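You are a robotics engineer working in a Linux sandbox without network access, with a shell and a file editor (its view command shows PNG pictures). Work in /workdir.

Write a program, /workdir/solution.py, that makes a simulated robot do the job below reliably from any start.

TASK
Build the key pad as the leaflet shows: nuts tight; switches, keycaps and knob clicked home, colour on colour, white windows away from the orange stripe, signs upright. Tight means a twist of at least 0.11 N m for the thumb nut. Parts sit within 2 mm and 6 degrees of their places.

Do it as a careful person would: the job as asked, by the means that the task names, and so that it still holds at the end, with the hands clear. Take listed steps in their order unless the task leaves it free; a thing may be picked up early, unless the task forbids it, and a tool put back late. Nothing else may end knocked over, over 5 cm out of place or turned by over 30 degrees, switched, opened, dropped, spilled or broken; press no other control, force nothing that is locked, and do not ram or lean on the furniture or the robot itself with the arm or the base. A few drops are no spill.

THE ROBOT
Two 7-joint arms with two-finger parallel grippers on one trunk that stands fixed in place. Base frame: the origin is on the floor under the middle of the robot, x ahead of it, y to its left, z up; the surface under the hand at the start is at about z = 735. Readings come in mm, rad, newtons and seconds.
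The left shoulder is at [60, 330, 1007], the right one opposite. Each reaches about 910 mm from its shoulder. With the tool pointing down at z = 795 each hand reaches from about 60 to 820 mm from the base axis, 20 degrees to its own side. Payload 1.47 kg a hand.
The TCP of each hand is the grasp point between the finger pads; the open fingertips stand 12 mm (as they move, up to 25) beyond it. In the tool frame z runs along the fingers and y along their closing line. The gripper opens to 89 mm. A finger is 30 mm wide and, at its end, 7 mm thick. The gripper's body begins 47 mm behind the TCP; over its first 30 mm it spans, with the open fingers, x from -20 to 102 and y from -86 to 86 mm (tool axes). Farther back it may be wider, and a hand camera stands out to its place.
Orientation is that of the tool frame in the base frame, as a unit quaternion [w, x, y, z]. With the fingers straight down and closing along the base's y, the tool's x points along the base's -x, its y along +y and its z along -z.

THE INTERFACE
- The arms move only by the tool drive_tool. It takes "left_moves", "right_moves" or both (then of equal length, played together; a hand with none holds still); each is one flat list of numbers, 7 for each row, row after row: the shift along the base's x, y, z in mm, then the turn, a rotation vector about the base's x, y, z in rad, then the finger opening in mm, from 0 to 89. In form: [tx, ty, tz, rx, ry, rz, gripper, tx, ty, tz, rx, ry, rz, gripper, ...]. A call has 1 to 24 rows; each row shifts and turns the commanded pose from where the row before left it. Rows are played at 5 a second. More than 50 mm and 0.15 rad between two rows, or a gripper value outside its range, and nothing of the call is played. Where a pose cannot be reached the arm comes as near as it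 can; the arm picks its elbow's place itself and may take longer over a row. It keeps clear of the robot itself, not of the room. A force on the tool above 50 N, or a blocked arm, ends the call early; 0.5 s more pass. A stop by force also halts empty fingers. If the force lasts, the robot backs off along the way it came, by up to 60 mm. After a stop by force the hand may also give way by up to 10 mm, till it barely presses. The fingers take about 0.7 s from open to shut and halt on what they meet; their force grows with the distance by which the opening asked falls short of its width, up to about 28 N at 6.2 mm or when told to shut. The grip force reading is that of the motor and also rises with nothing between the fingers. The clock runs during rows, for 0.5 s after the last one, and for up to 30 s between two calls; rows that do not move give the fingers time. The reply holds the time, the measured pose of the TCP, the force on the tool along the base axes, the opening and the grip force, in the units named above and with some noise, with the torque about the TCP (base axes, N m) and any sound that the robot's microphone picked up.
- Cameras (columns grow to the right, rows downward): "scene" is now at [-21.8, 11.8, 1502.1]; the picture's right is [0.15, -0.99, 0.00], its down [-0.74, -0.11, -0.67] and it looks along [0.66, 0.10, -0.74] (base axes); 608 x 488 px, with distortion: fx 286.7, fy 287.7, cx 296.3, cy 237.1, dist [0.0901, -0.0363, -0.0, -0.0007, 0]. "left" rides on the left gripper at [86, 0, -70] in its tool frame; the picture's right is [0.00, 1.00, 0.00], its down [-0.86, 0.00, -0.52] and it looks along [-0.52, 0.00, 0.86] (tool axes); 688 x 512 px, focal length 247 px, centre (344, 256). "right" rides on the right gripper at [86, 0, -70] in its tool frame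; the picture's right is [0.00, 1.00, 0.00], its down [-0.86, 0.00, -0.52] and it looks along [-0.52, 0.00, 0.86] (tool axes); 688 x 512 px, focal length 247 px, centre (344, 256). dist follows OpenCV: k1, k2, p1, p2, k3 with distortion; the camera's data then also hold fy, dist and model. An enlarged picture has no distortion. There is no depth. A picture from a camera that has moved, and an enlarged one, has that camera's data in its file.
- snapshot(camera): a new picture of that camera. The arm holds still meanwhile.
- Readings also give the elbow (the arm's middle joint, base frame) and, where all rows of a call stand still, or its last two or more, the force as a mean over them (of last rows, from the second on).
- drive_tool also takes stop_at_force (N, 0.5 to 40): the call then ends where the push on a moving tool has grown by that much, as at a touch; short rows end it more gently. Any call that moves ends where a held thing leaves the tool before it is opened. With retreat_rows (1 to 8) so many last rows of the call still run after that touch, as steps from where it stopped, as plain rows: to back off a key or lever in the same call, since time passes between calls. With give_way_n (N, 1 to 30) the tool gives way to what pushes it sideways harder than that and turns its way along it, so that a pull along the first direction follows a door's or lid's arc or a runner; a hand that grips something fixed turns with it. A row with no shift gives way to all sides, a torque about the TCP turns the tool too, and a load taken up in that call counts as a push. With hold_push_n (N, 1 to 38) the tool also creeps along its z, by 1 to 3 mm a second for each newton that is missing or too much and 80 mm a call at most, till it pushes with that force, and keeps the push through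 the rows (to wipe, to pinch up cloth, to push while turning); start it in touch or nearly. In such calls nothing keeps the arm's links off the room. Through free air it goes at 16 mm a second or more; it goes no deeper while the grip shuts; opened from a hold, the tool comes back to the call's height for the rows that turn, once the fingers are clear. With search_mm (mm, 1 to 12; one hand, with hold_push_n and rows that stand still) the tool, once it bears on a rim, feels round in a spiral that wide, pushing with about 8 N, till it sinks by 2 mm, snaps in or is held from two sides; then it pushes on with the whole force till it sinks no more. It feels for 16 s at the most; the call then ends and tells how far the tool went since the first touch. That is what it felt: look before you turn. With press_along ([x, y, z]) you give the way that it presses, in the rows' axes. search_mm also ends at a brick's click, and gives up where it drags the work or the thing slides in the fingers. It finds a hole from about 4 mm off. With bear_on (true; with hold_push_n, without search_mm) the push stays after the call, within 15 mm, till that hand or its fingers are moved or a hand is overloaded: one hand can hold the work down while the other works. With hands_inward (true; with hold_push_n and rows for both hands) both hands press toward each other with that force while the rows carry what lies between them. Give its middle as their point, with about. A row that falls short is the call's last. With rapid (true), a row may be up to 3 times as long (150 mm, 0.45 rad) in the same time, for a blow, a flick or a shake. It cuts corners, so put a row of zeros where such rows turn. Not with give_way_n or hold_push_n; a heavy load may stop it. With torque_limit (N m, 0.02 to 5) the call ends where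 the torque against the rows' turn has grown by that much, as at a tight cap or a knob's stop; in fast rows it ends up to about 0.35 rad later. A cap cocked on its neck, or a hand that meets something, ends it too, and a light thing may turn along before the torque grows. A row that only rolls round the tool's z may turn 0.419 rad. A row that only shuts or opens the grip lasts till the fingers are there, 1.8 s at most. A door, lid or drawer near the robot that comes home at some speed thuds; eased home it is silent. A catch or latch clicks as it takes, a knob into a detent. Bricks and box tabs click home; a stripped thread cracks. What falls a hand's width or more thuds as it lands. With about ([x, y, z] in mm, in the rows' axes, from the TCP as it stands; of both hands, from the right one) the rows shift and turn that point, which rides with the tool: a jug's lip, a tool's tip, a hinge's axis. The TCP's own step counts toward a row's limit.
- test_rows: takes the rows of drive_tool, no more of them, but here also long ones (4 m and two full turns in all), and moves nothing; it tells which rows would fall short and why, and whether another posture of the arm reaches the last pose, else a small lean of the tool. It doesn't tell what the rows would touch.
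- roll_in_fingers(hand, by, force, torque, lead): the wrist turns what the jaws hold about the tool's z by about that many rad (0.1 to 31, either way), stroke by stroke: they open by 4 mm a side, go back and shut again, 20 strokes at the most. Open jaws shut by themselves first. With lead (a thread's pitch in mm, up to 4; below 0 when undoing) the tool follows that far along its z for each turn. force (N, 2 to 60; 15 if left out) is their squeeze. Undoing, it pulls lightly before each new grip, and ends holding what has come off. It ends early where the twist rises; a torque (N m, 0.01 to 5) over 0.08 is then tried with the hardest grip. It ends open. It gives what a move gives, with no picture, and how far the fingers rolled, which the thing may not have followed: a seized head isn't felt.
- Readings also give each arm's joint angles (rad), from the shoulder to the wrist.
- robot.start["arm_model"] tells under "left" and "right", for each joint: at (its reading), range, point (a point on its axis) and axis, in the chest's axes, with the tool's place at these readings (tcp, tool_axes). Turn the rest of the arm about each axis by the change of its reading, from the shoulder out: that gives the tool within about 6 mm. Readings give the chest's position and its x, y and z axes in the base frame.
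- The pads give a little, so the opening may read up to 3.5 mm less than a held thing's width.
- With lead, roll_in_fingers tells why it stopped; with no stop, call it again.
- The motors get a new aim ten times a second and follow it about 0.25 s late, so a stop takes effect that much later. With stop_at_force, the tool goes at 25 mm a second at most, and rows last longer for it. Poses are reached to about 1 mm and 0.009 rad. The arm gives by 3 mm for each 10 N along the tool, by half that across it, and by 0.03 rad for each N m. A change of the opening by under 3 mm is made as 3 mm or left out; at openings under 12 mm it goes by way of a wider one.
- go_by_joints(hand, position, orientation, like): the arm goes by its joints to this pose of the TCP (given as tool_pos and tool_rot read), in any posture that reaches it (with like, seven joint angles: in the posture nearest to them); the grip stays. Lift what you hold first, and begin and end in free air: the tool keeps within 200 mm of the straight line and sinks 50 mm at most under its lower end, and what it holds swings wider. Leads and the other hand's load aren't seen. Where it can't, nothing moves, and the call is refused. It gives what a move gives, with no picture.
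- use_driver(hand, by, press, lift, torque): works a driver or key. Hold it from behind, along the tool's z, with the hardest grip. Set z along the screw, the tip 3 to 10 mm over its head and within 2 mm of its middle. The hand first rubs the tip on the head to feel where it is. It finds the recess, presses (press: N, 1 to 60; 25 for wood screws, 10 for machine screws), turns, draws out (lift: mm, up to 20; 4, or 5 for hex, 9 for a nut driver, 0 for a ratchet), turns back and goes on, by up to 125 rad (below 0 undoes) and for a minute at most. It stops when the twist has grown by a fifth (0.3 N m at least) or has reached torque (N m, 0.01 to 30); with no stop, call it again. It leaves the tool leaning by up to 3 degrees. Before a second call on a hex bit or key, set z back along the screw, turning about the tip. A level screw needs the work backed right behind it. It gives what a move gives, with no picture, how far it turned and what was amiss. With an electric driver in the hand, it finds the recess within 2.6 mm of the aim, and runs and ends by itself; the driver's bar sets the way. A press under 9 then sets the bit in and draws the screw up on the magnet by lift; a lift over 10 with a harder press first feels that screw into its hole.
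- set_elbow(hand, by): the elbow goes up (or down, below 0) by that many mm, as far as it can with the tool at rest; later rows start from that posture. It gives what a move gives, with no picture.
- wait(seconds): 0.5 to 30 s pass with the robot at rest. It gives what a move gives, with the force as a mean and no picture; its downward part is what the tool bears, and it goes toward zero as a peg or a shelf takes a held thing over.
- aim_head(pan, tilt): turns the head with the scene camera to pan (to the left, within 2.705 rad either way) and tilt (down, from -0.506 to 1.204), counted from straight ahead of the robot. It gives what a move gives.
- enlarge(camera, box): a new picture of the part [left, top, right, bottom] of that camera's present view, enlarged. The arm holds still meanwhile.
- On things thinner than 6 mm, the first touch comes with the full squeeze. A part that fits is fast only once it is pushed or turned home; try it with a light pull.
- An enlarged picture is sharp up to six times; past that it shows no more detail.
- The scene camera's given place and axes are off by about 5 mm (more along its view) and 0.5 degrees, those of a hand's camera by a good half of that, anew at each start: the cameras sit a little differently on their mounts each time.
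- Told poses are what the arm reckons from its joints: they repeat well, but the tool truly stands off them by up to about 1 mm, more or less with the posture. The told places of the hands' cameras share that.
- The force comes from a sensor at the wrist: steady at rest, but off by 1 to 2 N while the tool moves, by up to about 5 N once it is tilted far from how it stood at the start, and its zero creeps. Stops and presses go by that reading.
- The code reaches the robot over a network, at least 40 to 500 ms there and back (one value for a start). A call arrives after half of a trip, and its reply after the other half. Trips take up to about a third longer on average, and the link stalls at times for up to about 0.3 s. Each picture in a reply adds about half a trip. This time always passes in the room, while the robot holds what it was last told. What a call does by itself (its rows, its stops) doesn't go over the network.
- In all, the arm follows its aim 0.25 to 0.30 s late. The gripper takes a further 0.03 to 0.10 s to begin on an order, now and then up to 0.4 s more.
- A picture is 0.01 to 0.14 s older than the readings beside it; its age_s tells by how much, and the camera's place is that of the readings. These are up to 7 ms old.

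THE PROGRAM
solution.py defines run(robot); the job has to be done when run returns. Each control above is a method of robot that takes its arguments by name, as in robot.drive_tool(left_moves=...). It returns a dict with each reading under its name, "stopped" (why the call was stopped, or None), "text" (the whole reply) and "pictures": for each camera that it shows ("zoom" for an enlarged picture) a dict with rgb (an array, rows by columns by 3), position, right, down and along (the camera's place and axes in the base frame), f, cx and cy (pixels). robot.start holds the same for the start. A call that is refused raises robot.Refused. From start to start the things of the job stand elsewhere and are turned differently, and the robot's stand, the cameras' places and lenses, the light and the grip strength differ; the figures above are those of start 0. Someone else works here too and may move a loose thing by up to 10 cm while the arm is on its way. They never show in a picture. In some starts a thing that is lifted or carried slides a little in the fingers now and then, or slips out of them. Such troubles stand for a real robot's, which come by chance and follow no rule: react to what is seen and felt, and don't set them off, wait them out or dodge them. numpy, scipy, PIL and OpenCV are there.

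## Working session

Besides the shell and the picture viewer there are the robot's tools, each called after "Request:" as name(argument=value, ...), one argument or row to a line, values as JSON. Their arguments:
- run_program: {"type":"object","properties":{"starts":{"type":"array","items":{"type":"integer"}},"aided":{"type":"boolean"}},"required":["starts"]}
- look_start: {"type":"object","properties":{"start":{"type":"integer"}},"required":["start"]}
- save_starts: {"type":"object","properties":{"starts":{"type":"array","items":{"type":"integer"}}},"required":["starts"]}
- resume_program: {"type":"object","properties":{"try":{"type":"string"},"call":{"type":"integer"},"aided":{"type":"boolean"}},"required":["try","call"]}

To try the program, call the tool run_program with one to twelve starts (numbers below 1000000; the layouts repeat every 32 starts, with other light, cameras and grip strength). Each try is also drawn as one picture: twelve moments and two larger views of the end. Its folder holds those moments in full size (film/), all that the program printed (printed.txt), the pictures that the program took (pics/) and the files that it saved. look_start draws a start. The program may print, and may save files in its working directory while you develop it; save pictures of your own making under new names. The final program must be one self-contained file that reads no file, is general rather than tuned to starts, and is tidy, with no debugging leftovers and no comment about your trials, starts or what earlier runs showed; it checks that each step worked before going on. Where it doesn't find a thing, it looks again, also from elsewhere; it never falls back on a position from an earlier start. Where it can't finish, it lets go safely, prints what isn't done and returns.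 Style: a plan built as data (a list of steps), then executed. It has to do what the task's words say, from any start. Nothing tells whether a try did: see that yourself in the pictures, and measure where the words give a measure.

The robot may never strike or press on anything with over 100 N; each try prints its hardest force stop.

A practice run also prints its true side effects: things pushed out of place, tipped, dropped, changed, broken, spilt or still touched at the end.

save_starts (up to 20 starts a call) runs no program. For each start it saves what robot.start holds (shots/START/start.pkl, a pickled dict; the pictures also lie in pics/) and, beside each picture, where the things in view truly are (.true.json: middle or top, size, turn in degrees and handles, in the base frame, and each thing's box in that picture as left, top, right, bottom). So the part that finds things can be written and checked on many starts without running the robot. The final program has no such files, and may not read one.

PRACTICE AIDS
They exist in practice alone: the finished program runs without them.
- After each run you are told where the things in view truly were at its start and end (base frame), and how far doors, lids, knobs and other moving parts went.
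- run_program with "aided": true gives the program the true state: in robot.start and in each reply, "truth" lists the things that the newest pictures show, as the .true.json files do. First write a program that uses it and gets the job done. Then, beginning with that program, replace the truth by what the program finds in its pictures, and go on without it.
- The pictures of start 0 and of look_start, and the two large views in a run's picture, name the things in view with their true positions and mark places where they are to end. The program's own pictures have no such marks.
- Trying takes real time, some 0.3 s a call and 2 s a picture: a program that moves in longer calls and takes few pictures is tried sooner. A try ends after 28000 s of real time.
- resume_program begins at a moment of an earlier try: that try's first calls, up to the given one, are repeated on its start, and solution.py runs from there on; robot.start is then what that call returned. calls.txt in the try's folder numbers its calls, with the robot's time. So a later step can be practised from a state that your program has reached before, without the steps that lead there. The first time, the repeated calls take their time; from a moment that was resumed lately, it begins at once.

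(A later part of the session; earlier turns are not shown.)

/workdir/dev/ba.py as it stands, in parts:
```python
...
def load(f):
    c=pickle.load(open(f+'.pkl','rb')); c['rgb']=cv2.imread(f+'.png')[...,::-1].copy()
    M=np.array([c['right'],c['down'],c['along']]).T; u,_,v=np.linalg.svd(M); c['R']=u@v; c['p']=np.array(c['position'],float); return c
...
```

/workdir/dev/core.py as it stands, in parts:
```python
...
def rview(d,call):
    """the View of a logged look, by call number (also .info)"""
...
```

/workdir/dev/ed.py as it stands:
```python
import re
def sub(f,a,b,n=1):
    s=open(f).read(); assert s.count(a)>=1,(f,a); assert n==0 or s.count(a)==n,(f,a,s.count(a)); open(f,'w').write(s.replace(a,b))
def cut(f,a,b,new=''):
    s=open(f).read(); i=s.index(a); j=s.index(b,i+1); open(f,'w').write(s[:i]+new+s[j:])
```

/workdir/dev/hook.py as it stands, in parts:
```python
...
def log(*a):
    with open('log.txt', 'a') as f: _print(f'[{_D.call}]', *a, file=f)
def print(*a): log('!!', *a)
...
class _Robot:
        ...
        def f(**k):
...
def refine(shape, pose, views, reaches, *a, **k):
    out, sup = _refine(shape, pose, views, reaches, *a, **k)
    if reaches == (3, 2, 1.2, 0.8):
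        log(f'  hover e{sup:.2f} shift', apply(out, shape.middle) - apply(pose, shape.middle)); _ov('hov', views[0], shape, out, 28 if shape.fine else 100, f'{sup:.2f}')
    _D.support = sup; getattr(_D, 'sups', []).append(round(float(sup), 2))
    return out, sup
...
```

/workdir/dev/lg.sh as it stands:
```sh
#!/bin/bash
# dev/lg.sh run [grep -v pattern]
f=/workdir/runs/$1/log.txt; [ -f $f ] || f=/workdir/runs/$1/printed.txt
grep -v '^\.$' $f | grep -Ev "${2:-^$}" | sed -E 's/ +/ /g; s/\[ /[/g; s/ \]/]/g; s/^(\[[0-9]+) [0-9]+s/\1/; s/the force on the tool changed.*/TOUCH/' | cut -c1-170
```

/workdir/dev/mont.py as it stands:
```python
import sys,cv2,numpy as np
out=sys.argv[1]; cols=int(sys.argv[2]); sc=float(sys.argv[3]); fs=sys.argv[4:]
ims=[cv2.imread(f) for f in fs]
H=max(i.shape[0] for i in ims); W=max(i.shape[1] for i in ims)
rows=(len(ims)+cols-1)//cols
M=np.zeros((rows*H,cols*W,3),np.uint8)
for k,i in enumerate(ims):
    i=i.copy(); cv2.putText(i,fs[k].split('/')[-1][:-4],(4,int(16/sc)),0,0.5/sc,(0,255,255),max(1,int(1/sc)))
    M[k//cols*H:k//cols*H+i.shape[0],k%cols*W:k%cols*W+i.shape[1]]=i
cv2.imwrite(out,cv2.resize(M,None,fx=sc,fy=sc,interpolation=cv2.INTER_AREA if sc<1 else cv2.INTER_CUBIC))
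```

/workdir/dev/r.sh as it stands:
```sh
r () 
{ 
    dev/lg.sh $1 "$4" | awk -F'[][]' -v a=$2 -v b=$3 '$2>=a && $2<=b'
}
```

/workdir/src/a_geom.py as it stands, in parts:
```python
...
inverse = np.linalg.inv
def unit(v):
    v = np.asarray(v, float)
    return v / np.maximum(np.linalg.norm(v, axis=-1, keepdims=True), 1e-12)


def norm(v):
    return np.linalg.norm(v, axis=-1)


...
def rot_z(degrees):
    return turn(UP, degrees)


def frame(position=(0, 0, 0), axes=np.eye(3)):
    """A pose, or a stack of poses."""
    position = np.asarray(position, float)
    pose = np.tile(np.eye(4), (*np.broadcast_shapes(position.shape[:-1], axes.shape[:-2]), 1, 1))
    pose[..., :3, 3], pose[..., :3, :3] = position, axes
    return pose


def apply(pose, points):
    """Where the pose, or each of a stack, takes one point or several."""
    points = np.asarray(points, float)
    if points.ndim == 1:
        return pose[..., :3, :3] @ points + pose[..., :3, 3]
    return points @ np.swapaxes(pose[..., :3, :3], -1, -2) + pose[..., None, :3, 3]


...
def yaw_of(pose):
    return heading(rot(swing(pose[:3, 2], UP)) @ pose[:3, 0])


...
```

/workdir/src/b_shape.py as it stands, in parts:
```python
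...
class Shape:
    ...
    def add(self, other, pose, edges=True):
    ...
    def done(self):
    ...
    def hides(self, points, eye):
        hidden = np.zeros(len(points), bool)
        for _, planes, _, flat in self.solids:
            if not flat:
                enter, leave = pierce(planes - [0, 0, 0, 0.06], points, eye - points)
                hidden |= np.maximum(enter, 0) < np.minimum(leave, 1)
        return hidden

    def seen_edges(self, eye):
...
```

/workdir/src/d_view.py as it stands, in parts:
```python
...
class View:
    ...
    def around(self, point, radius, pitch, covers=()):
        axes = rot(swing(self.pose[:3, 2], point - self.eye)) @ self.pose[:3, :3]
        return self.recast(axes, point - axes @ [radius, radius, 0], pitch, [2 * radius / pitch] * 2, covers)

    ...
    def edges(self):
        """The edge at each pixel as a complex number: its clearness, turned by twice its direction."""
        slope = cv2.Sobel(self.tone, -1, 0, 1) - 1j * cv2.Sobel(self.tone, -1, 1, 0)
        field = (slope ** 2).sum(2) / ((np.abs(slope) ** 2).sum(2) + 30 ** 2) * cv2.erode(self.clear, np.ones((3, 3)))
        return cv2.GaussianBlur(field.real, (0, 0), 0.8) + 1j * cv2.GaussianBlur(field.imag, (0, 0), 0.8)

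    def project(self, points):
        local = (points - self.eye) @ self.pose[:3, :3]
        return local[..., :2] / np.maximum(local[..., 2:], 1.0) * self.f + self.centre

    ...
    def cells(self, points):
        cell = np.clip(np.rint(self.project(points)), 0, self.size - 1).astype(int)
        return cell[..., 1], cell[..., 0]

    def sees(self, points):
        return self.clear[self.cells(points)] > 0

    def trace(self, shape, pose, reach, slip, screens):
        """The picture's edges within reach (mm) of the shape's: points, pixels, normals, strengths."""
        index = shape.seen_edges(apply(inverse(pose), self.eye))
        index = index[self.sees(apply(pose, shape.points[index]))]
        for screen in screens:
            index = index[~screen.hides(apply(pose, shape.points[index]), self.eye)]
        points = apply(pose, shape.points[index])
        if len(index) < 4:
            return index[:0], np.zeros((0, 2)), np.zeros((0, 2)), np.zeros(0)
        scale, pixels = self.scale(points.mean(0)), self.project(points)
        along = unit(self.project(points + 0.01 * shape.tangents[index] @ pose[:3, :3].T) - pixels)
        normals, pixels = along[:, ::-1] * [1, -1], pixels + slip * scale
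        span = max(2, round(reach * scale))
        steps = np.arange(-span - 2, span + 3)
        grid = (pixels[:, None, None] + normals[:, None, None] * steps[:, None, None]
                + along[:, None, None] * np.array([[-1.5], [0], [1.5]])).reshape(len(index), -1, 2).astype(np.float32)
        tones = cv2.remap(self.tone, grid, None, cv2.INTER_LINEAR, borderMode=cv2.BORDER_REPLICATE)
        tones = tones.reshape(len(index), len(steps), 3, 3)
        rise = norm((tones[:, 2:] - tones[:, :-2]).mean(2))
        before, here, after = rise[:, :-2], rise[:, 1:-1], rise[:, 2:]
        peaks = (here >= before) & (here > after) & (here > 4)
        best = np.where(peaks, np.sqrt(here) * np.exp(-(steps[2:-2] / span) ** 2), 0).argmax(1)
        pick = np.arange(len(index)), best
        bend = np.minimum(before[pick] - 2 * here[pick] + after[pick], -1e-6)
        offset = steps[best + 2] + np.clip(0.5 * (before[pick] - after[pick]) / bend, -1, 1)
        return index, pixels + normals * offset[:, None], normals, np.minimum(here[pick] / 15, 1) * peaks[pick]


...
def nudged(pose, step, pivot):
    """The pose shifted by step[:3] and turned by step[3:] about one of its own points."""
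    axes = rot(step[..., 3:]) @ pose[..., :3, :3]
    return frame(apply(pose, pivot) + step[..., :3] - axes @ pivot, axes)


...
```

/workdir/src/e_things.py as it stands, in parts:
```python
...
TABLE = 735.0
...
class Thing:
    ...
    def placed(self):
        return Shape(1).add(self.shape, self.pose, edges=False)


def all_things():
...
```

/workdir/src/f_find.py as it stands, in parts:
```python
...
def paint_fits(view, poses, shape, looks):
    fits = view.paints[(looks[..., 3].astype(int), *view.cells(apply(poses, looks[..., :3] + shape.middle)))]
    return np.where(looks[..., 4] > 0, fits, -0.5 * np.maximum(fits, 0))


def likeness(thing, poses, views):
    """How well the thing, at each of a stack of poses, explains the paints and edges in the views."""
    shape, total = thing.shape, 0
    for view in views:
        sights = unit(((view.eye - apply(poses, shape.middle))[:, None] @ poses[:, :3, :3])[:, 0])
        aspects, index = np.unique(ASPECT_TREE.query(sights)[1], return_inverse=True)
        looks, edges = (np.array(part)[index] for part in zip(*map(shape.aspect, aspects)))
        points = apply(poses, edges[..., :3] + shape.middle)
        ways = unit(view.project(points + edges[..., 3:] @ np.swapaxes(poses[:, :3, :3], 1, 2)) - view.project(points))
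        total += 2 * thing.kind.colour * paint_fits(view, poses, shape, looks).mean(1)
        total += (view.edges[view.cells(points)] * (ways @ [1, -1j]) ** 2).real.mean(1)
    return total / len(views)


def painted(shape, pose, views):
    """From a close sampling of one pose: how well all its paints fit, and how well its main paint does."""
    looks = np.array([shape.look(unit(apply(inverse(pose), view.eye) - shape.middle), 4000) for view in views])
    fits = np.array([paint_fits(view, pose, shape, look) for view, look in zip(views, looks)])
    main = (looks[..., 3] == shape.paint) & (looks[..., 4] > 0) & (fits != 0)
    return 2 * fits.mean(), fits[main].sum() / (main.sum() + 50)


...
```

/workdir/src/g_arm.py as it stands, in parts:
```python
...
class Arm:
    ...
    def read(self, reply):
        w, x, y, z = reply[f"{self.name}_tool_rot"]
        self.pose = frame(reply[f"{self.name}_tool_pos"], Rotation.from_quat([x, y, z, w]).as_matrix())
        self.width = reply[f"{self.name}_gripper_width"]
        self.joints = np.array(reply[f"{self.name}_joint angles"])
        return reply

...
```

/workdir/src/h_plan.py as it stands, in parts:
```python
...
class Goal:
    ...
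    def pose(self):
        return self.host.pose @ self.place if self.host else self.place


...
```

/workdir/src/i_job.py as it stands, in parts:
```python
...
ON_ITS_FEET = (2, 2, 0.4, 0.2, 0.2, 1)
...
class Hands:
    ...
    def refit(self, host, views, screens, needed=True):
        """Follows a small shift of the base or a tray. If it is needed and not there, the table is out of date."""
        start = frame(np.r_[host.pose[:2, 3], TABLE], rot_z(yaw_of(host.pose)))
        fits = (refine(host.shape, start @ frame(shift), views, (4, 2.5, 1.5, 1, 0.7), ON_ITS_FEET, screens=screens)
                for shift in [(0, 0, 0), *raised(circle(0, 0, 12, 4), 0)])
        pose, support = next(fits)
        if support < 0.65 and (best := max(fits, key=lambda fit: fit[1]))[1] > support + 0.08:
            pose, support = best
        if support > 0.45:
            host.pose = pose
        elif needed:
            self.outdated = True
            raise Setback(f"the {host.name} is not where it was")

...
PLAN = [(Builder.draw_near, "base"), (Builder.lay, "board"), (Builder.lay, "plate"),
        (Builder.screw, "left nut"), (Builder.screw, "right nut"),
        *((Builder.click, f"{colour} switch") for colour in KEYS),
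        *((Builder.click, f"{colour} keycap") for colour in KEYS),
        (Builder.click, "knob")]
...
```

View /tmp/a.png

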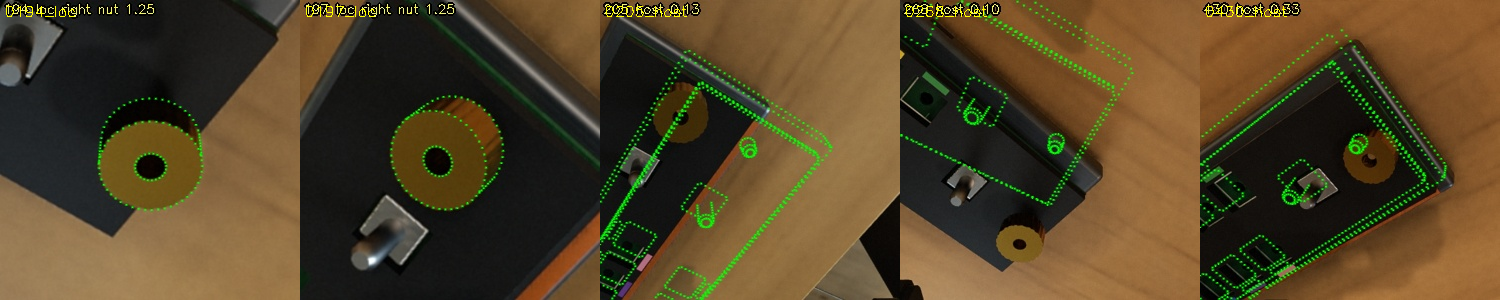

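```bash
cd /workdir && . dev/r.sh; dev/lg.sh 019_start3 'state|hover|in hand|lined|refit|drive|unreach' | awk '/STEP 7/,/STEP 8/' | sed -E 's/moved.*\| err \[[^]]*\]//; s/locate orange switch/L/; s/ strain.*//' | head -48; echo; dev/lg.sh 019_start2 'state|hover|in hand|lined|refit|drive|unreach' | awk '/STEP 9/,/STEP 10/' | sed -E 's/moved.*\| err \[[^]]*\]//; s/locate pink switch/L/; s/ strain.*//' | head -40
```

```text
[527] ==== STEP 7 orange switch
[533] L l s1.53 known [580.7 575.6 746.4] t97 y29  true t97 y28.0
[534] grasp worth 1 w16+10 lean 0 rel 97 at [-7.6 0. 28.]
[545] lowered on table [460. 241. 742.1] t47 y-0 [-0.2 0.2 -0.1]
[553] L l s1.39 TURN? [459.1 234. 742.4] t111 y-90  true t110 y0.0
[554] grasp worth 16 w16+10 lean 5 rel 106 at [-10.2 0. 23.]
[565] lowered on table [460. 241. 742.1] t46 y-90 [-0. -0. 0.]
[573] L l s1.49 TURN? [459.6 233.4 742.1] t110 y-91  true t110 y0.0
[574] grasp worth 17 w16+10 lean 5 rel 105 at [-9.9 0. 21.9]
[585] lowered on table [460. 240.9 742.1] t45 y-90 [0.1 0.4 0.2]
[593] L l s1.41 TURN? [459.8 233.1 742.2] t111 y-90  true t110 y0.0
[594] grasp worth 16 w16+10 lean 10 rel 101 at [-10.1 -0. 22.9]
[605] lowered on table [460. 241. 742.1] t46 y-90 [-0.3 0.1 -0.8]
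[613] L l s1.52 TURN? [460. 233.7 742.] t110 y-0  true t110 y0.0
[614] grasp worth 16 w16+10 lean 5 rel 105 at [-11.4 0. 21.6]
[625] lowered on table [460. 240.9 742.1] t45 y0 [-0. 0.2 -0.6]
[633] L l s1.48 TURN? [459.9 233.5 743.3] t110 y-91  true t110 y0.0
[634] grasp worth 16 w16+10 lean 5 rel 105 at [-10.4 0. 21.7]
[645] lowered on table [460. 240.9 742.1] t45 y-90 [-0.4 0.1 0.6]
[653] L l s1.47 TURN? [459.8 232. 742.6] t110 y-89  true t110 y0.0
[654] grasp worth 16 w16+10 lean 5 rel 105 at [-12.5 0. 21.4]
[665] lowered on table [460. 240.9 742.1] t45 y-90 [-0.4 -0.2 0.1]
[673] L l s1.47 TURN? [459. 233.4 742.6] t110 y90  true t110 y0.0
[674] grasp worth 16 w16+10 lean 5 rel 105 at [-10. -0. 22.3]
[685] lowered on table [460. 240.9 742.3] t45 y90 [-0.1 0.3 0.2]
[693] L l s1.44 TURN? [458.9 232.9 742.4] t110 y90  true t110 y0.0
[694] grasp worth 17 w16+10 lean 5 rel 105 at [-9.5 0. 23.]
[705] lowered on table [460. 240.9 742.3] t45 y90 [0.2 -0.4 -0.3]
[713] L l s1.42 TURN? [459.8 233.1 742.5] t109 y0  true t110 y0.0
[714] grasp worth 16 w16+10 lean 5 rel 104 at [-9.8 0. 22.8]
[725] lowered on table [460. 240.9 742.1] t44 y-0 [-0.5 0.4 -0.2]
[733] L l s1.50 TURN? [459.6 233.5 742.1] t110 y-90  true t110 y0.0
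[734] grasp worth 17 w16+10 lean 5 rel 105 at [-10.1 0. 21.9]
[745] lowered on table [460. 240.9 742.1] t45 y-90 [-0.3 0.1 -0.]
[753] L l s1.49 TURN? [459.9 233.5 742.9] t110 y91  true t110 y0.0
[754] grasp worth 17 w16+10 lean 5 rel 105 at [-10.1 0. 23.]
[765] lowered on table [460. 240.9 742.1] t45 y90 [0.5 0.2 0.4]
[773] L l s1.44 TURN? [459.1 232.6 742.9] t111 y-90  true t110 y-1.0
[774] grasp worth 15 w16+10 lean 5 rel 106 at [-10.9 0. 21.1]
[785] lowered on table [460. 240.9 742.3] t46 y-90 [-0.1 0.2 -0.]
[793] L l s1.47 TURN? [460. 233.3 742.1] t111 y1  true t110 y0.0
[794] grasp worth 16 w16+10 lean 5 rel 106 at [-10. -0. 22.6]
[805] lowered on table [460. 240.9 742.1] t46 y-0 [0.1 -0.2 -0.4]
[813] L l s1.44 TURN? [459.1 233.6 742.9] t111 y90  true t110 y0.0
[814] grasp worth 16 w16+10 lean 5 rel 106 at [-11.4 -0. 22.9]
[825] lowered on table [460. 241. 742.1] t46 y90 [0.8 0.3 0.5]
[833] L l s1.44 TURN? [459.4 233.4 743.2] t110 y-90  true t110 y0.0
[834] grasp worth 16 w16+10 lean 5 rel 105 at [-10. 0. 22.8]

[612] ==== STEP 9 pink switch
[618] L l s1.56 TURN? [658.1 429.2 745.6] t73 y59 moved [-0. 0.5 0.] 
[619] grasp worth 4 w16+10 lean 0 rel 73 at [0. 0. 28.4]
[630] lowered on table [459.8 240.9 742.] t43 y15 [-0.1 -0. -0.4]
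[638] L l s1.57 TURN? [461.3 232.7 742.5] t109 y-74 moved [1.8 -8.8 -0.6] 
[639] grasp worth 16 w16+10 lean 5 rel 104 at [-11.7 0. 22.8]
[650] lowered on table [459.8 240.9 742.1] t44 y-75 [-0.1 0.4 0.8]
[658] L l s1.56 TURN? [462.3 232.6 742.7] t109 y-165 moved [2.1 -8.2 -1.4] 
[659] grasp worth 16 w16+10 lean 5 rel 104 at [-9.9 0. 22.5]
[670] lowered on table [459.8 240.9 742.1] t44 y-165 [-0.4 0.1 0.4]
[678] L l s1.54 TURN? [462.1 232.9 742.2] t110 y105 moved [1.9 -8.1 -1.5] 
[679] grasp worth 16 w16+10 lean 5 rel 105 at [-11.3 0. 22.6]
[690] lowered on table [459.8 240.9 742.1] t45 y105 [0.1 0.5 0.]
[698] L l s1.56 TURN? [461. 233.3 742.3] t110 y-74 moved [1.8 -7.9 -1.3] 
[699] grasp worth 17 w16+10 lean 5 rel 105 at [-9.8 0. 22.4]
[710] lowered on table [459.8 240.9 742.5] t45 y-75 [0.5 -0.1 0.3]
[718] L l s1.34 TURN? [461.7 232.3 742.8] t109 y-165 moved [1.9 -8.3 -1.] 
[719] grasp worth 16 w16+10 lean 5 rel 104 at [-10.2 0. 21.6]
[730] lowered on table [459.8 240.9 742.1] t44 y-165 [-0.6 -0.6 0.7]
[738] L l s1.52 TURN? [462.5 233.1 742.9] t109 y14 moved [2.2 -8.2 -1.5] 
[739] grasp worth 17 w16+10 lean 5 rel 104 at [-9.9 0. 22.5]
[750] lowered on table [459.8 240.9 742.1] t44 y15 [0. 0.2 0.4]
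[758] L l s1.55 TURN? [461.8 232.5 743.5] t109 y107 moved [2.1 -8.5 -0.4] 
[759] grasp worth 16 w16+10 lean 5 rel 105 at [-10.4 0. 21.5]
[770] lowered on table [459.8 240.9 742.2] t45 y105 [1.2 -0.2 1.2]
[778] L l s1.32 TURN? [461.4 232.9 743.2] t109 y15 moved [1.5 -8.5 -2.1] 
[779] grasp worth 16 w16+10 lean 5 rel 104 at [-10.3 0. 21.9]
[790] lowered on table [459.8 240.9 742.1] t44 y15 [0. 1. 0.8]
[798] L l s1.57 TURN? [461.7 233.1 743.6] t109 y15 moved [2.1 -8.3 -1.1] 
[799] grasp worth 17 w16+10 lean 5 rel 104 at [-9.9 -0. 22.3]
[810] lowered on table [459.8 240.9 742.1] t44 y15 [0.3 1.1 1.2]
[818] L l s1.43 TURN? [461.9 232.6 743.4] t109 y106 moved [1.8 -8.7 -1.6] 
[819] grasp worth 16 w16+10 lean 5 rel 104 at [-11. -0. 21.4]
[830] lowered on table [459.8 240.9 742.1] t44 y105 [1.5 0.4 0.4]
[838] L l s1.55 TURN? [460.5 233.4 742.5] t110 y-165 moved [1.4 -8.4 -2.3] 
[839] grasp worth 16 w16+10 lean 5 rel 105 at [-10.2 -0. 21.1]
[850] lowered on table [459.8 240.9 742.3] t45 y-165 [-0.2 0.4 0.8]
[858] L l s1.77 known [459.2 242.4 742.] t35 y-165 moved [-1. 2.4 -0.4] 
[859] grasp worth 86 w16+10 lean 35 rel 1 at [-6.9 0. 24.3]
[874] lowered on base [0.5 -0.7 2.2]
```

```bash
cd /workdir && . dev/r.sh; r 019_start1 565 612 'state|hover|refit' | cut -c1-200; grep unreach runs/019_start1/log.txt | sed -n '30p;50p' | cut -c1-220; tail -3 runs/019_start1/log.txt; grep -h unreach runs/019_start[02-8]/log.txt | sed -E 's/.*row [0-9]+: //; s/short by.*//' | sort | uniq -c; echo; r 019_start3 395 470 'state|hover|lined|in hand' | grep -v "': [23]" | cut -c1-150 | head -24
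```

```text
[566] locate orange switch l s1.90 known [416.1 26.6 761.4] t2 y-91 moved [-0.2 -0. -1.3] OFFSET [0.4 0.5 1.4] | err [-0.9 -0.4 -0.3] true t0 y-91.0
[566] ==== STEP 8 red switch
[572] locate red switch l s1.80 known [503.3 381.2 746.4] t45 y-138 moved [0.4 1.2 -0.] | err [-0.8 0.4 -1.7] true t45 y-129.0
[573] grasp worth -18 w16+12 lean 56 rel 95 at [-12.8 0. 28.6] strain 0.60 roll 22 way 1
[580] in hand w15.6 s1.52/1.52 known [0.9 -0.3 -0.4] [3.1 -2.1 4.1]
[583] lined up [2.9 -0.5 4.] rise 0.0
[584] lowered on table [459.3 239.3 742.1] t45 y-135 [-0.8 -0.4 0.]
[592] locate red switch l s1.55 TURN? [463.9 246.2 742.] t110 y45 moved [4.7 6.4 -1.] | err [-1.2 -0.9 -0.5] true t110 y44.0
[593] grasp worth 17 w16+10 lean 5 rel 105 at [-9.4 -0. 23.] strain -0.13 roll 55 way 1
[600] in hand w15.6 s1.55/1.57 known [0.6 -0.1 -0.4] [173.3 0.2 47.2]
[601] unreachable left hand would fall short: row 2, 3 (row 2: joint 1, 6 at its end (1 is at the shoulder); short by 7.0 mm and 0.157 rad; another posture of
[602] unreachable left hand would fall short: row 3, 4, 5 (row 3: joint 1, 6 at its end (1 is at the shoulder); short by 5.0 mm and 0.122 rad; another posture
[603] unreachable left hand would fall short: row 3, 4, 5 (row 3: joint 1, 6 at its end (1 is at the shoulder); short by 3.0 mm and 0.07 rad; another posture 
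[604] unreachable left hand would fall short: row 2, 3 (row 2: joint 1, 6 at its end (1 is at the shoulder); short by 8.0 mm and 0.244 rad; another posture of
[605] unreachable left hand would fall short: row 3, 4, 5 (row 3: joint 1, 6 at its end (1 is at the shoulder); short by 7.0 mm and 0.209 rad; another posture
[606] unreachable left hand would fall short: row 3, 4, 5 (row 3: joint 1, 6 at its end (1 is at the shoulder); short by 7.0 mm and 0.192 rad; another posture
[607] unreachable left hand would fall short: row 2, 3 (row 2: joint 1, 6 at its end (1 is at the shoulder); short by 11.0 mm and 0.349 rad; another posture o
[608] unreachable left hand would fall short: row 3, 4, 5 (row 3: joint 1, 6 at its end (1 is at the shoulder); short by 10.0 mm and 0.332 rad; another postur
[609] unreachable left hand would fall short: row 3, 4, 5 (row 3: joint 1, 6 at its end (1 is at the shoulder); short by 10.0 mm and 0.332 rad; another postur
[610] unreachable left hand would fall short: row 3, 4 (row 3: joint 1, 6 at its end (1 is at the shoulder); short by 14.0 mm and 0.489 rad; another posture o
[611] unreachable left hand would fall short: row 4, 5, 6 (row 4: joint 1, 6 at its end (1 is at the shoulder); short by 13.0 mm and 0.489 rad; another postur
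[612] unreachable left hand would fall short: row 3, 4, 5, 6 (row 3: joint 1, 6 at its end (1 is at the shoulder); short by 2.0 mm and 0.052 rad; another post
[630]    unreachable left hand would fall short: row 3, 4, 5, 6 (row 3: joint 1, 6 at its end (1 is at the shoulder); short by 3.0 mm and 0.07 rad; another postu
[650]    unreachable left hand would fall short: row 3, 4, 5, 6 (row 3: joint 1, 6 at its end (1 is at the shoulder); short by 10.0 mm and 0.209 rad; another pos
[1328]    unreachable left hand would fall short: row 3, 4, 5 (row 3: joint 1, 6 at its end (1 is at the shoulder); short by 5.0 mm and 0.087 rad; another posture
[1329]    unreachable left hand would fall short: row 4, 5 (row 4: joint 1, 6 at its end (1 is at the shoulder); short by 80.0 mm and 0.035 rad; another posture o
[1329] !! there is no place for the red switch
      6 joint 1 at its end (1 is at the shoulder); 

[400] refit base e[0.75] [0.2 -0.2 0.1] dyaw 0.0 z 734.2
[400] locate green switch l s0.94 TURN? [417.6 -73.7 762.5] t2 y-90 moved [0.2 -0.2 0.] OFFSET [1.1 1.9 2.2] | err [0.5 -0.7 0.8] true t0 y-91.0
[404] drive {'hold_push_n': 12} [416.1, -75.0, 795.6] F [-2.9, 3.1, 11.7] w 0.0 
[413] refit base e[0.75] [0.3 0.2 0.1] dyaw -0.0 z 734.2
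[413] locate green switch l s1.03 known [417.1 -73.6 762.5] t3 y-90 moved [-0.4 0.1 -0.] OFFSET [0.4 1.8 2.6] | err [0.2 -0.6 0.8] true t0 y-91.0
[417] drive {'hold_push_n': 12} [417.0, -73.9, 795.8] F [-3.9, 4.6, 12.4] w 0.0 
[426] refit base e[0.76] [-0.1 -0.4 -0.1] dyaw 0.0 z 734.2
[426] locate green switch l s0.93 TURN? [417.3 -74. 763.1] t2 y-90 moved [0.2 -0.4 0.6] OFFSET [0.7 2.5 1.6] | err [0.3 0. 1.4] true t0 y-91.0
[430] drive {'hold_push_n': 12} [416.4, -74.9, 795.7] F [-4.6, 4.0, 12.9] w 0.0 
[439] refit base e[0.75] [0.2 -0.6 0.1] dyaw 0.0 z 734.3
[439] locate green switch l s1.04 known [417.2 -73.8 762.4] t2 y-91 moved [-0.1 0.2 -0.7] OFFSET [0.8 1.7 2.3] | err [-0.8 0.2 0.7] true t0 y-91.0
[443] drive {'hold_push_n': 12} [416.3, -74.7, 795.8] F [-2.7, 2.9, 11.4] w 0.0 
[452] refit base e[0.74] [-0.1 -0.2 -0.2] dyaw -0.0 z 734.1
[452] locate green switch l s1.25 known [416.8 -74.1 761.6] t2 y-91 moved [-0.4 -0.3 -0.8] OFFSET [0.6 1.1 1.8] | err [-1.2 -0.1 -0.1] true t0 y-91.0
[452] ==== STEP 6 yellow switch
[458] locate yellow switch l s1.54 TURN? [527.2 400.4 746.2] t39 y15 moved [-0.1 -0.2 1.3] | err [0. -0.4 0.2] true t40 y16.0
[459] grasp worth 46 w16+10 lean 0 rel 39 at [-4.7 -0. 28.8] strain -0.44 roll 7 way 1
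[469] refit switch tray e[0.74] [-0.3 0.8 -0.1] dyaw -0.1 z 735.0
```

```bash
cd /workdir && . dev/r.sh; r 019_start2 496 502 'state'; r 019_start4 516 520 state; r 019_start2 1152 1158 state;  r 019_start6 248 261 state; r 019_start6 43 64 'state|in hand'; rm -f /tmp/a.png; python dev/mont.py /tmp/a.png 4 1.3 runs/019_start2/ov/{0502,1158}_host.jpg runs/019_start4/ov/0520_host.jpg runs/019_start6/ov/0261_host.jpg; grep -h "refit base" runs/019_*/log.txt | sed -E 's/.*e\[([0-9]\.[0-9]).*/\1/' | sort | uniq -c | tr '\n' ' ';  grep -h "refit switch" runs/019_*/log.txt | grep -v NO | sed -E 's/.*e\[([0-9]\.[0-9]).*/\1/' | sort | uniq -c| tr '\n' ' '; grep -h "refit .* tray.*NO" runs/019_*/log.txt | wc -l
```

```text
[497] in hand w15.7 s1.49/1.49 known [-0.8 0. 0.] [1.3 -1.9 -0.1]
[500] in hand w15.7 s1.50/1.49 known [0.3 0. -0.8] [1.8 -2. 0.2]
[500] refit switch tray e[0.46, 0.25, 0.12, 0.37, 0.28] [-0.4 1. -0.5] dyaw 0.3 z 734.1
[502] in hand w15.7 s1.55/1.55 known [0.2 -0. -0.7] [2. -1.9 0.2]
[502] refit switch tray e[0.41, 0.29, 0.18, 0.34, 0.15] NO dyaw 0.0 z 734.1
[502] !! red switch: the switch tray is not where it was
[518] in hand w13.3 s1.44/1.45 known [0.7 -0.1 -0.] [-0.4 0.8 -0.3]
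[518] refit switch tray e[0.5, 0.23, 0.37, 0.18, 0.31] [1.6 -0.5 0.5] dyaw 0.1 z 734.5
[520] in hand w13.3 s1.50/1.50 known [0.9 -0. -0.3] [-0.6 0.4 0.2]
[520] refit switch tray e[0.37, 0.38, 0.22, 0.26, 0.24] NO dyaw 0.0 z 734.5
[520] !! purple switch: the switch tray is not where it was
[1155] in hand w17.9 s1.44/1.48 known [-0.2 -0.2 0.9] [-2.2 2.2 -0.2]
[1158] in hand w17.9 s1.38/1.46 known [0.1 0.3 0.5] [-0.9 -2.2 -0.5]
[1158] refit base e[0.35, 0.22, 0.35, 0.24, 0.25] NO dyaw 0.0 z 735.0
[1158] !! green keycap: the base is not where it was
[250] locate left nut r s1.42 known [680.9 -114.5 738.4] t0 y-174 moved [-0. -1. -0.2] | err [-0.1 -0.6 -0.6] true t0 y-64.0
[251] grasp worth 100 w19+10 lean 0 rel 0 at [0. -0. 27.9] strain 0.58 roll 11 way 1
[253] hover e0.87 shift [-0.5 -0. 0.1]
[258] in hand w18.8 s1.19/1.21 known [0.4 0. 0.1] [0.1 -0.2 -0.6]
[261] in hand w18.8 s1.08/1.08 known [0.4 0. 0.1] [-0. -0.2 -0.3]
[261] refit base e[0.38, 0.3, 0.43, 0.42, 0.28] NO dyaw 0.0 z 734.8
[261] !! left nut: the base is not where it was
[43] locate base l s1.28 known [693.8 148.3 734.2] t0 y-96 moved [0.1 -0.5 -0.3] | err [-0.2 0.3 -0.7] true t0 y-96.0
[44] grasp worth 99 w72+14 lean 0 rel 0 at [-0. 0. 20.5] strain 0.60 roll 100 way 1
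[46] hover e0.78 shift [0.3 -0.5 -0.2]
[54] lined up [0. -0.1 5.3] rise 0.0
[55] drive {'stop_at_force': 5} [419.8, 0.1, 761.2] F [0.1, 0.3, -9.2] w 72.0 TOUCH
[56] lined up [1.1 0.3 5.2] rise 0.0
[57] drive {'stop_at_force': 5} [420.2, -1.1, 761.1] F [-0.1, 0.4, -8.2] w 72.0 TOUCH
[58] lined up [0.9 0.2 5.6] rise 0.0
[59] drive {'stop_at_force': 5} [420.1, -0.9, 761.3] F [0.0, -0.2, -8.6] w 72.0 TOUCH
[60] lined up [1.4 0.3 5.6] rise 0.0
[61] drive {'stop_at_force': 5} [420.1, -1.5, 761.0] F [-0.1, 0.3, -9.4] w 72.0 TOUCH
[62] !! base: the base does not go into its place
      1 0.0       2 0.1       2 0.2       2 0.3       1 0.4       3 0.5     121 0.6     317 0.7     102 0.8       5 0.9       3 0.4       6 0.5      18 0.6       8 0.7       2 0.8 5
```

View /tmp/a.png

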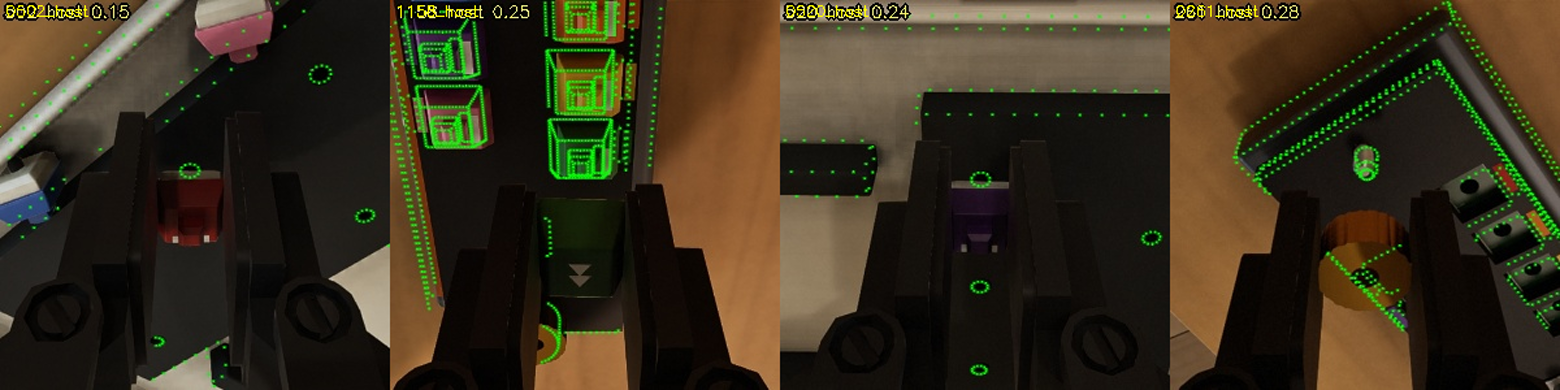

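```bash
cd /workdir && cat >> dev/core.py <<'E'
import re
def rstate(d,call):
    """things as known at the last saved state before this call"""
    d=glob.glob(f'/workdir/runs/{d}')[0]; k=max(c for c in (int(os.path.basename(f)[:-4]) for f in glob.glob(d+'/state/*.pkl')) if c<=call)
    S=pickle.load(open(f'{d}/state/{k}.pkl','rb')); T=all_things()
    for _a,n in PLAN:
        if n not in S['things'] and n in T: t=T.pop(n); T['base'].shape.add(t.shape,t.place)
    T['base'].shape.done()
    for n,(p,kn) in S['things'].items(): T[n].pose,T[n].turn_known=p,kn
    return T
E
cat > /tmp/t.py <<'E'
exec(open('/workdir/dev/core.py').read())
R=np.random.default_rng(0); cases=[('019_start2',1158),('019_start6',261)]
for s in (0,2,3,4,6):
    d=f'019_start{s}'; L=pickle.load(open(f'/workdir/runs/{d}/looks.pkl','rb'))
    cs=[int(c) for c in re.findall(r'\[(\d+)\] +refit base',open(f'/workdir/runs/{d}/log.txt').read()) if L[int(c)]['load']]
    cases+=[(d,int(c)) for c in R.choice(cs,5,replace=False)]
S={'4':(4,2.5,1.5,1,.7),'2.5':(2.5,2,1.5,1,.7),'4x':(4,4,3,2.5,2,1.5,1.2,1,.7),'3x':(3,3,2,2,1.5,1,.7)}
tot={k:0 for k in S}
for d,c in cases:
    v=rview(d,c); T=rstate(d,c); b=T['base']; t=T[v.info['load']]; t.pose=v.tool@v.info['grip']; sc=[t.placed()]
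    st=frame(np.r_[b.pose[:2,3],TABLE],rot_z(yaw_of(b.pose))); starts=[st]+[st@frame(np.r_[R.normal(0,1.5,2),0],rot_z(R.normal(0,.5))) for _ in range(5)]
    res={k:[refine(b.shape,p,[v],r,ON_ITS_FEET,screens=sc) for p in starts] for k,r in S.items()}
    best=max((f for r in res.values() for f in r),key=lambda f:f[1]); ok={k:''.join('+' if norm(f[0][:3,3]-best[0][:3,3])<.6 else '.' for f in r) for k,r in res.items()}
    for k in ok: tot[k]+=ok[k].count('+')
    bad=[f[1] for r in res.values() for f in r if norm(f[0][:3,3]-best[0][:3,3])>1.2]
    print(d[4:],c,t.name[:12],f'{best[1]:.2f}',(best[0][:3,3]-st[:3,3]).round(1),*ok.values(),f'{max(bad,default=0):.2f}')
print(tot)
E
time OMP_NUM_THREADS=1 python /tmp/t.py
```

```text
start2 1158 green keycap 0.80 [ 2.1 -0.7 -0.3] .+..+. .+..+. ++..++ .+..+. 0.40
start6 261 left nut 0.69 [-0.4  1.2 -0.5] ...... +..... ...... ...... 0.46
start0 1007 yellow keyca 0.79 [ 0.3 -1.5 -0.9] +.++++ +.+.+. ++++++ +.++++ 0.43
start0 875 purple switc 0.76 [ 0.4 -0.1 -1.3] +.+.++ +...++ +.++++ +.+.++ 0.36
start0 540 yellow switc 0.78 [ 0.2 -0.1 -0.5] +..+++ +..+++ ++++++ +..+++ 0.40
start0 691 orange switc 0.74 [ 0.2  0.5 -0.5] +.+..+ +.+..+ ++++.+ +.+..+ 0.35
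start0 1113 red keycap 0.72 [ 0.9  0.2 -0.5] ++++.. ++++.. ++++++ ++++.. 0.45
start2 1467 purple keyca 0.65 [ 1.8  0.7 -0.3] +.++.+ +.++.+ ++++.+ +.++.+ 0.48
start2 1265 yellow keyca 0.76 [ 0.9 -0.1 -0.1] ++++++ ++.+++ ++++++ ++++++ 0.55
start2 1318 orange keyca 0.72 [ 1.3  1.3 -0.1] +...++ +...+. +.+.++ +.+.++ 0.46
start2 1534 blue keycap 0.65 [ 1.8  0.9 -0.4] ++++++ ++++.. ++++++ ++++++ 0.49
start2 1591 knob 0.69 [ 0.9 -0.7  0.2] ++.+++ ++.++. ++.+++ ++.+++ 0.52
start3 1500 orange keyca 0.71 [ 0.9 -0.4 -0.4] .+.... .+..+. .+.+++ .+..+. 0.39
start3 1649 purple keyca 0.66 [ 1.  -0.5 -0.7] +..++. +..++. ++.+++ +..++. 0.42
start3 968 orange switc 0.81 [ 1.1  0.8 -0.8] +..+++ +..+.. +.++++ +..+++ 0.44
start3 1699 blue keycap 0.64 [-0.4  0.5 -0.3] ++..+. ++..++ ...+.. .+.+.. 0.00
start3 1442 yellow keyca 0.71 [ 2.2  0.9 -1. ] ...+.. ...... +.++.+ ...+.+ 0.53
start4 881 red keycap 0.74 [ 0.8 -0.9 -0.7] +++... +..... +++.+. +++... 0.64
start4 884 red keycap 0.74 [ 1.1 -1.  -0.5] +.++.+ ..++.. ++++.+ +.++.+ 0.63
start4 311 yellow switc 0.89 [ 0.3 -0.2 -0.6] ++++.+ ++.+.+ ++++++ ++.+.+ 0.44
start4 966 purple keyca 0.70 [ 1.6  0.7 -0.5] ++++++ ++++++ ++++++ ++++++ 0.00
start4 109 plate 0.76 [ 0.9 -0.5 -0.4] +.+.+. +.+.+. +.+++. +.+.+. 0.58
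start6 681 orange switc 0.84 [ 0.3  1.1 -0.6] +.+..+ +.+..+ +.+.++ +.+..+ 0.63
start6 870 purple switc 0.82 [ 0.5 -0.6 -0.6] +++++. +++++. +++++. +++++. 0.35
start6 831 pink switch 0.70 [ 0.3  0.9 -0.7] ++++++ +++++. ++++++ ++++++ 0.34
start6 1284 knob 0.60 [ 0.9 -0.8 -0.1] ++.+++ ++..++ ++.+++ ++.+++ 0.41
start6 320 left nut 0.74 [ 0.1 -0.7 -0.3] +..... +..... ...... ...... 0.63
{'4': 99, '2.5': 84, '4x': 122, '3x': 99}
real	3m55.930s
user	3m55.323s
sys	0m0.712s
```

```bash
cd /workdir && cat > /tmp/p.py <<'E'
exec(open('/workdir/dev/ed.py').read())
J='src/i_job.py'; V='src/d_view.py'
sub(V,'''    def trace(self, shape, pose, reach, slip, screens):
        """The picture's edges within reach (mm) of the shape's: points, pixels, normals, strengths."""
        index = shape.seen_edges(apply(inverse(pose), self.eye))
        index = index[self.sees(apply(pose, shape.points[index]))]
        for screen in screens:
            index = index[~screen.hides(apply(pose, shape.points[index]), self.eye)]
''','''    def shown(self, shape, pose, screens):
        """Which of the shape's edge points are in view."""
        index = shape.seen_edges(apply(inverse(pose), self.eye))
        index = index[self.sees(apply(pose, shape.points[index]))]
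        for screen in screens:
            index = index[~screen.hides(apply(pose, shape.points[index]), self.eye)]
        return index

    def trace(self, shape, pose, reach, slip, screens):
        """The picture's edges within reach (mm) of the shape's: points, pixels, normals, strengths."""
        index = self.shown(shape, pose, screens)
''')
sub(V,'''    def shown(self''','''    def edges_fit(self, poses, points, tangents):
        """How well the picture's edges run along the tangents at these points, for each of a stack of poses."""
        ways = unit(self.project(apply(poses, points + tangents)) - self.project(apply(poses, points)))
        return (self.edges[self.cells(apply(poses, points))] * (ways @ [1, -1j]) ** 2).real.mean(1)

    def shown(self''')
F='src/f_find.py'
cut(F,'        points = apply(poses, edges[..., :3] + shape.middle)','    return total / len(views)','''        total += 2 * thing.kind.colour * paint_fits(view, poses, shape, looks).mean(1)
        total += view.edges_fit(poses, edges[..., :3] + shape.middle, edges[..., 3:])
''')
sub(F,'def painted(','''def shoved(shape, pose, views, screens):
    """The pose, slid and turned a little on the table to where the views show most of the shape's edges."""
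    shown = [(view, index[::len(index) // 150 + 1]) for view in views if len(index := view.shown(shape, pose, screens)) > 9]
    if not shown:
        return pose
    steps = np.array(list(product(*[np.linspace(-9, 9, 25)] * 2, [0], [0], [0], np.radians(np.arange(-3, 4)))))
    poses = nudged(pose, steps, shape.points[shown[0][1]].mean(0))
    scores = -0.003 * norm(steps * [1, 1, 1, 1, 1, 150])
    for view, index in shown:
        points = apply(pose, shape.points[index])
        cut = view.around(points.mean(0), norm(points - points.mean(0)).max() + 10, 0.5)
        scores += cut.edges_fit(poses, shape.points[index], shape.tangents[index]) / len(shown)
    return poses[scores.argmax()]


def painted(''')
cut(J,'        start = frame(np.r_[host.pose[:2, 3], TABLE]','        elif needed:','''        pose = shoved(host.shape, frame(np.r_[host.pose[:2, 3], TABLE], rot_z(yaw_of(host.pose))), views, screens)
        pose, support = refine(host.shape, pose, views, (1.5, 1.2, 1, 0.7), ON_ITS_FEET, screens=screens)
        if support > (0.5 if host is self.base else 0.33):
            host.pose = pose
''')
E
python /tmp/p.py
cat > /tmp/t.py <<'E'
exec(open('/workdir/dev/core.py').read())
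R=np.random.default_rng(0); cases=[('019_start2',1158,'base'),('019_start6',261,'base')]
for host,n in(('base',5),('switch tray',2)):
  for s in (0,2,3,4,6):
    d=f'019_start{s}'; L=pickle.load(open(f'/workdir/runs/{d}/looks.pkl','rb'))
    cs=[int(c) for c in re.findall(r'\[(\d+)\] +refit '+host,open(f'/workdir/runs/{d}/log.txt').read()) if L[int(c)]['load']]
    cases+=[(d,int(c),host) for c in R.choice(cs,n,replace=False)]
cases+=[('019_start2',502,'switch tray'),('019_start4',520,'switch tray')]
for d,c,host in cases:
    v=rview(d,c); T=rstate(d,c); b=T[host]; t=T[v.info['load']]; t.pose=v.tool@v.info['grip']; sc=[t.placed()]
    st=frame(np.r_[b.pose[:2,3],TABLE],rot_z(yaw_of(b.pose))); starts=[st]+[st@frame(np.r_[R.normal(0,2.5,2),0],rot_z(R.normal(0,1))) for _ in range(5)]+[st@frame(s) for s in [(20,0,0),(-32,0,0),(10,25,0)]]
    t0=time.time(); r=[refine(b.shape,shoved(b.shape,p,[v],sc),[v],(1.5,1.2,1,.7),ON_ITS_FEET,screens=sc) for p in starts]
    best=max(r,key=lambda f:f[1]); at=apply(inverse(st),t.middle)*[1,1,0]
    print(d[9:],c,host[0],t.name[:8],f'{best[1]:.2f}',(apply(best[0],at)-apply(st,at)).round(1),''.join(str(min(9,int(norm(apply(f[0],at)-apply(best[0],at))/.3))) for f in r[:6]),'far',*[f'{f[1]:.2f}' for f in r[6:]])
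print((time.time()-t0)/9)
E
time OMP_NUM_THREADS=1 python /tmp/t.py
```

```text
2 1158 b green ke 0.82 [ 1.9 -0.8 -0.2] 000000 far 0.66 0.51 0.32
6 261 b left nut 0.68 [-0.3  1.3 -0.4] 088009 far 0.32 0.34 0.17
0 1007 b yellow k 0.79 [ 0.3 -1.4 -0.8] 000000 far 0.61 0.68 0.29
0 875 b purple s 0.76 [ 0.4 -0.  -1.2] 000000 far 0.44 0.52 0.13
0 540 b yellow s 0.78 [ 0.2 -0.  -0.5] 000000 far 0.40 0.36 0.11
0 691 b orange s 0.74 [ 0.3  0.4 -0.5] 000000 far 0.69 0.32 0.08
0 1113 b red keyc 0.71 [ 1.1  0.1 -0.6] 000001 far 0.57 0.40 0.26
2 1467 b purple k 0.65 [ 1.7  0.7 -0.3] 000000 far 0.36 0.28 0.23
2 1265 b yellow k 0.76 [ 0.8 -0.  -0.1] 000000 far 0.43 0.33 0.14
2 1318 b orange k 0.72 [ 1.1  1.4 -0.2] 000000 far 0.56 0.39 0.15
2 1534 b blue key 0.65 [ 1.8  0.9 -0.5] 000000 far 0.51 0.34 0.25
2 1591 b knob 0.69 [ 1.1 -0.7  0.3] 100000 far 0.43 0.51 0.16
3 1500 b orange k 0.71 [ 0.9 -0.5 -0.3] 000000 far 0.60 0.29 0.22
3 1649 b purple k 0.66 [ 1.  -0.4 -0.8] 110001 far 0.43 0.32 0.28
3 968 b orange s 0.81 [ 1.1  0.7 -0.9] 000000 far 0.77 0.39 0.13
3 1699 b blue key 0.63 [-0.3  0.5 -0.6] 000000 far 0.46 0.36 0.30
3 1442 b yellow k 0.71 [ 2.2  0.8 -1. ] 110001 far 0.44 0.33 0.19
4 881 b red keyc 0.74 [ 0.9 -0.9 -0.7] 003344 far 0.50 0.30 0.22
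4 884 b red keyc 0.73 [ 1.2 -1.  -0.4] 004000 far 0.55 0.32 0.25
4 311 b yellow s 0.88 [ 0.3 -0.1 -0.6] 000000 far 0.66 0.57 0.09
4 966 b purple k 0.70 [ 1.6  0.8 -0.6] 000000 far 0.44 0.30 0.25
4 109 b plate 0.76 [ 0.9 -0.6 -0.4] 000000 far 0.45 0.38 0.37
6 681 b orange s 0.85 [ 0.4  1.1 -0.7] 000000 far 0.76 0.43 0.09
6 870 b purple s 0.82 [ 0.5 -0.6 -0.6] 000000 far 0.51 0.59 0.10
6 831 b pink swi 0.69 [ 0.1  0.9 -0.5] 000000 far 0.55 0.40 0.12
6 1284 b knob 0.61 [ 0.8 -0.8 -0. ] 000003 far 0.43 0.34 0.21
6 320 b left nut 0.75 [ 0.4 -0.8 -0.7] 110111 far 0.57 0.32 0.22
0 667 s orange s 0.59 [ 0.3 -0.7 -0.9] 242020 far 0.27 0.36 0.19
0 665 s orange s 0.67 [ 0.2 -0.8 -0.9] 000000 far 0.26 0.40 0.26
2 420 s orange s 0.69 [-0.3 -0.7 -0.7] 001000 far 0.41 0.43 0.10
2 502 s red swit 0.38 [-0.7  0.8  0.1] 012000 far 0.28 0.30 0.17
3 1015 s red swit 0.61 [ 1.3 -0.  -0.2] 000000 far 0.28 0.37 0.43
3 1017 s red swit 0.61 [ 1.4  0.3 -0.8] 430500 far 0.36 0.42 0.36
4 667 s blue swi 0.59 [-0.1 -0.5 -0.1] 214020 far 0.39 0.17 0.20
4 663 s blue swi 0.64 [ 0.9 -0.4 -1.1] 000000 far 0.36 0.23 0.27
6 770 s red swit 0.58 [-1.  -0.1 -1. ] 222220 far 0.23 0.16 0.27
6 929 s blue swi 0.72 [-0.6  0.2 -0.1] 000000 far 0.19 0.23 0.22
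2 502 s red swit 0.38 [-0.7  0.8  0.1] 000110 far 0.28 0.30 0.17
4 520 s purple s 0.41 [ 0.9 -2.8 -0.1] 200000 far 0.29 0.16 0.24
0.1584076616499159
real	2m14.051s
user	2m6.089s
sys	0m7.968s
```

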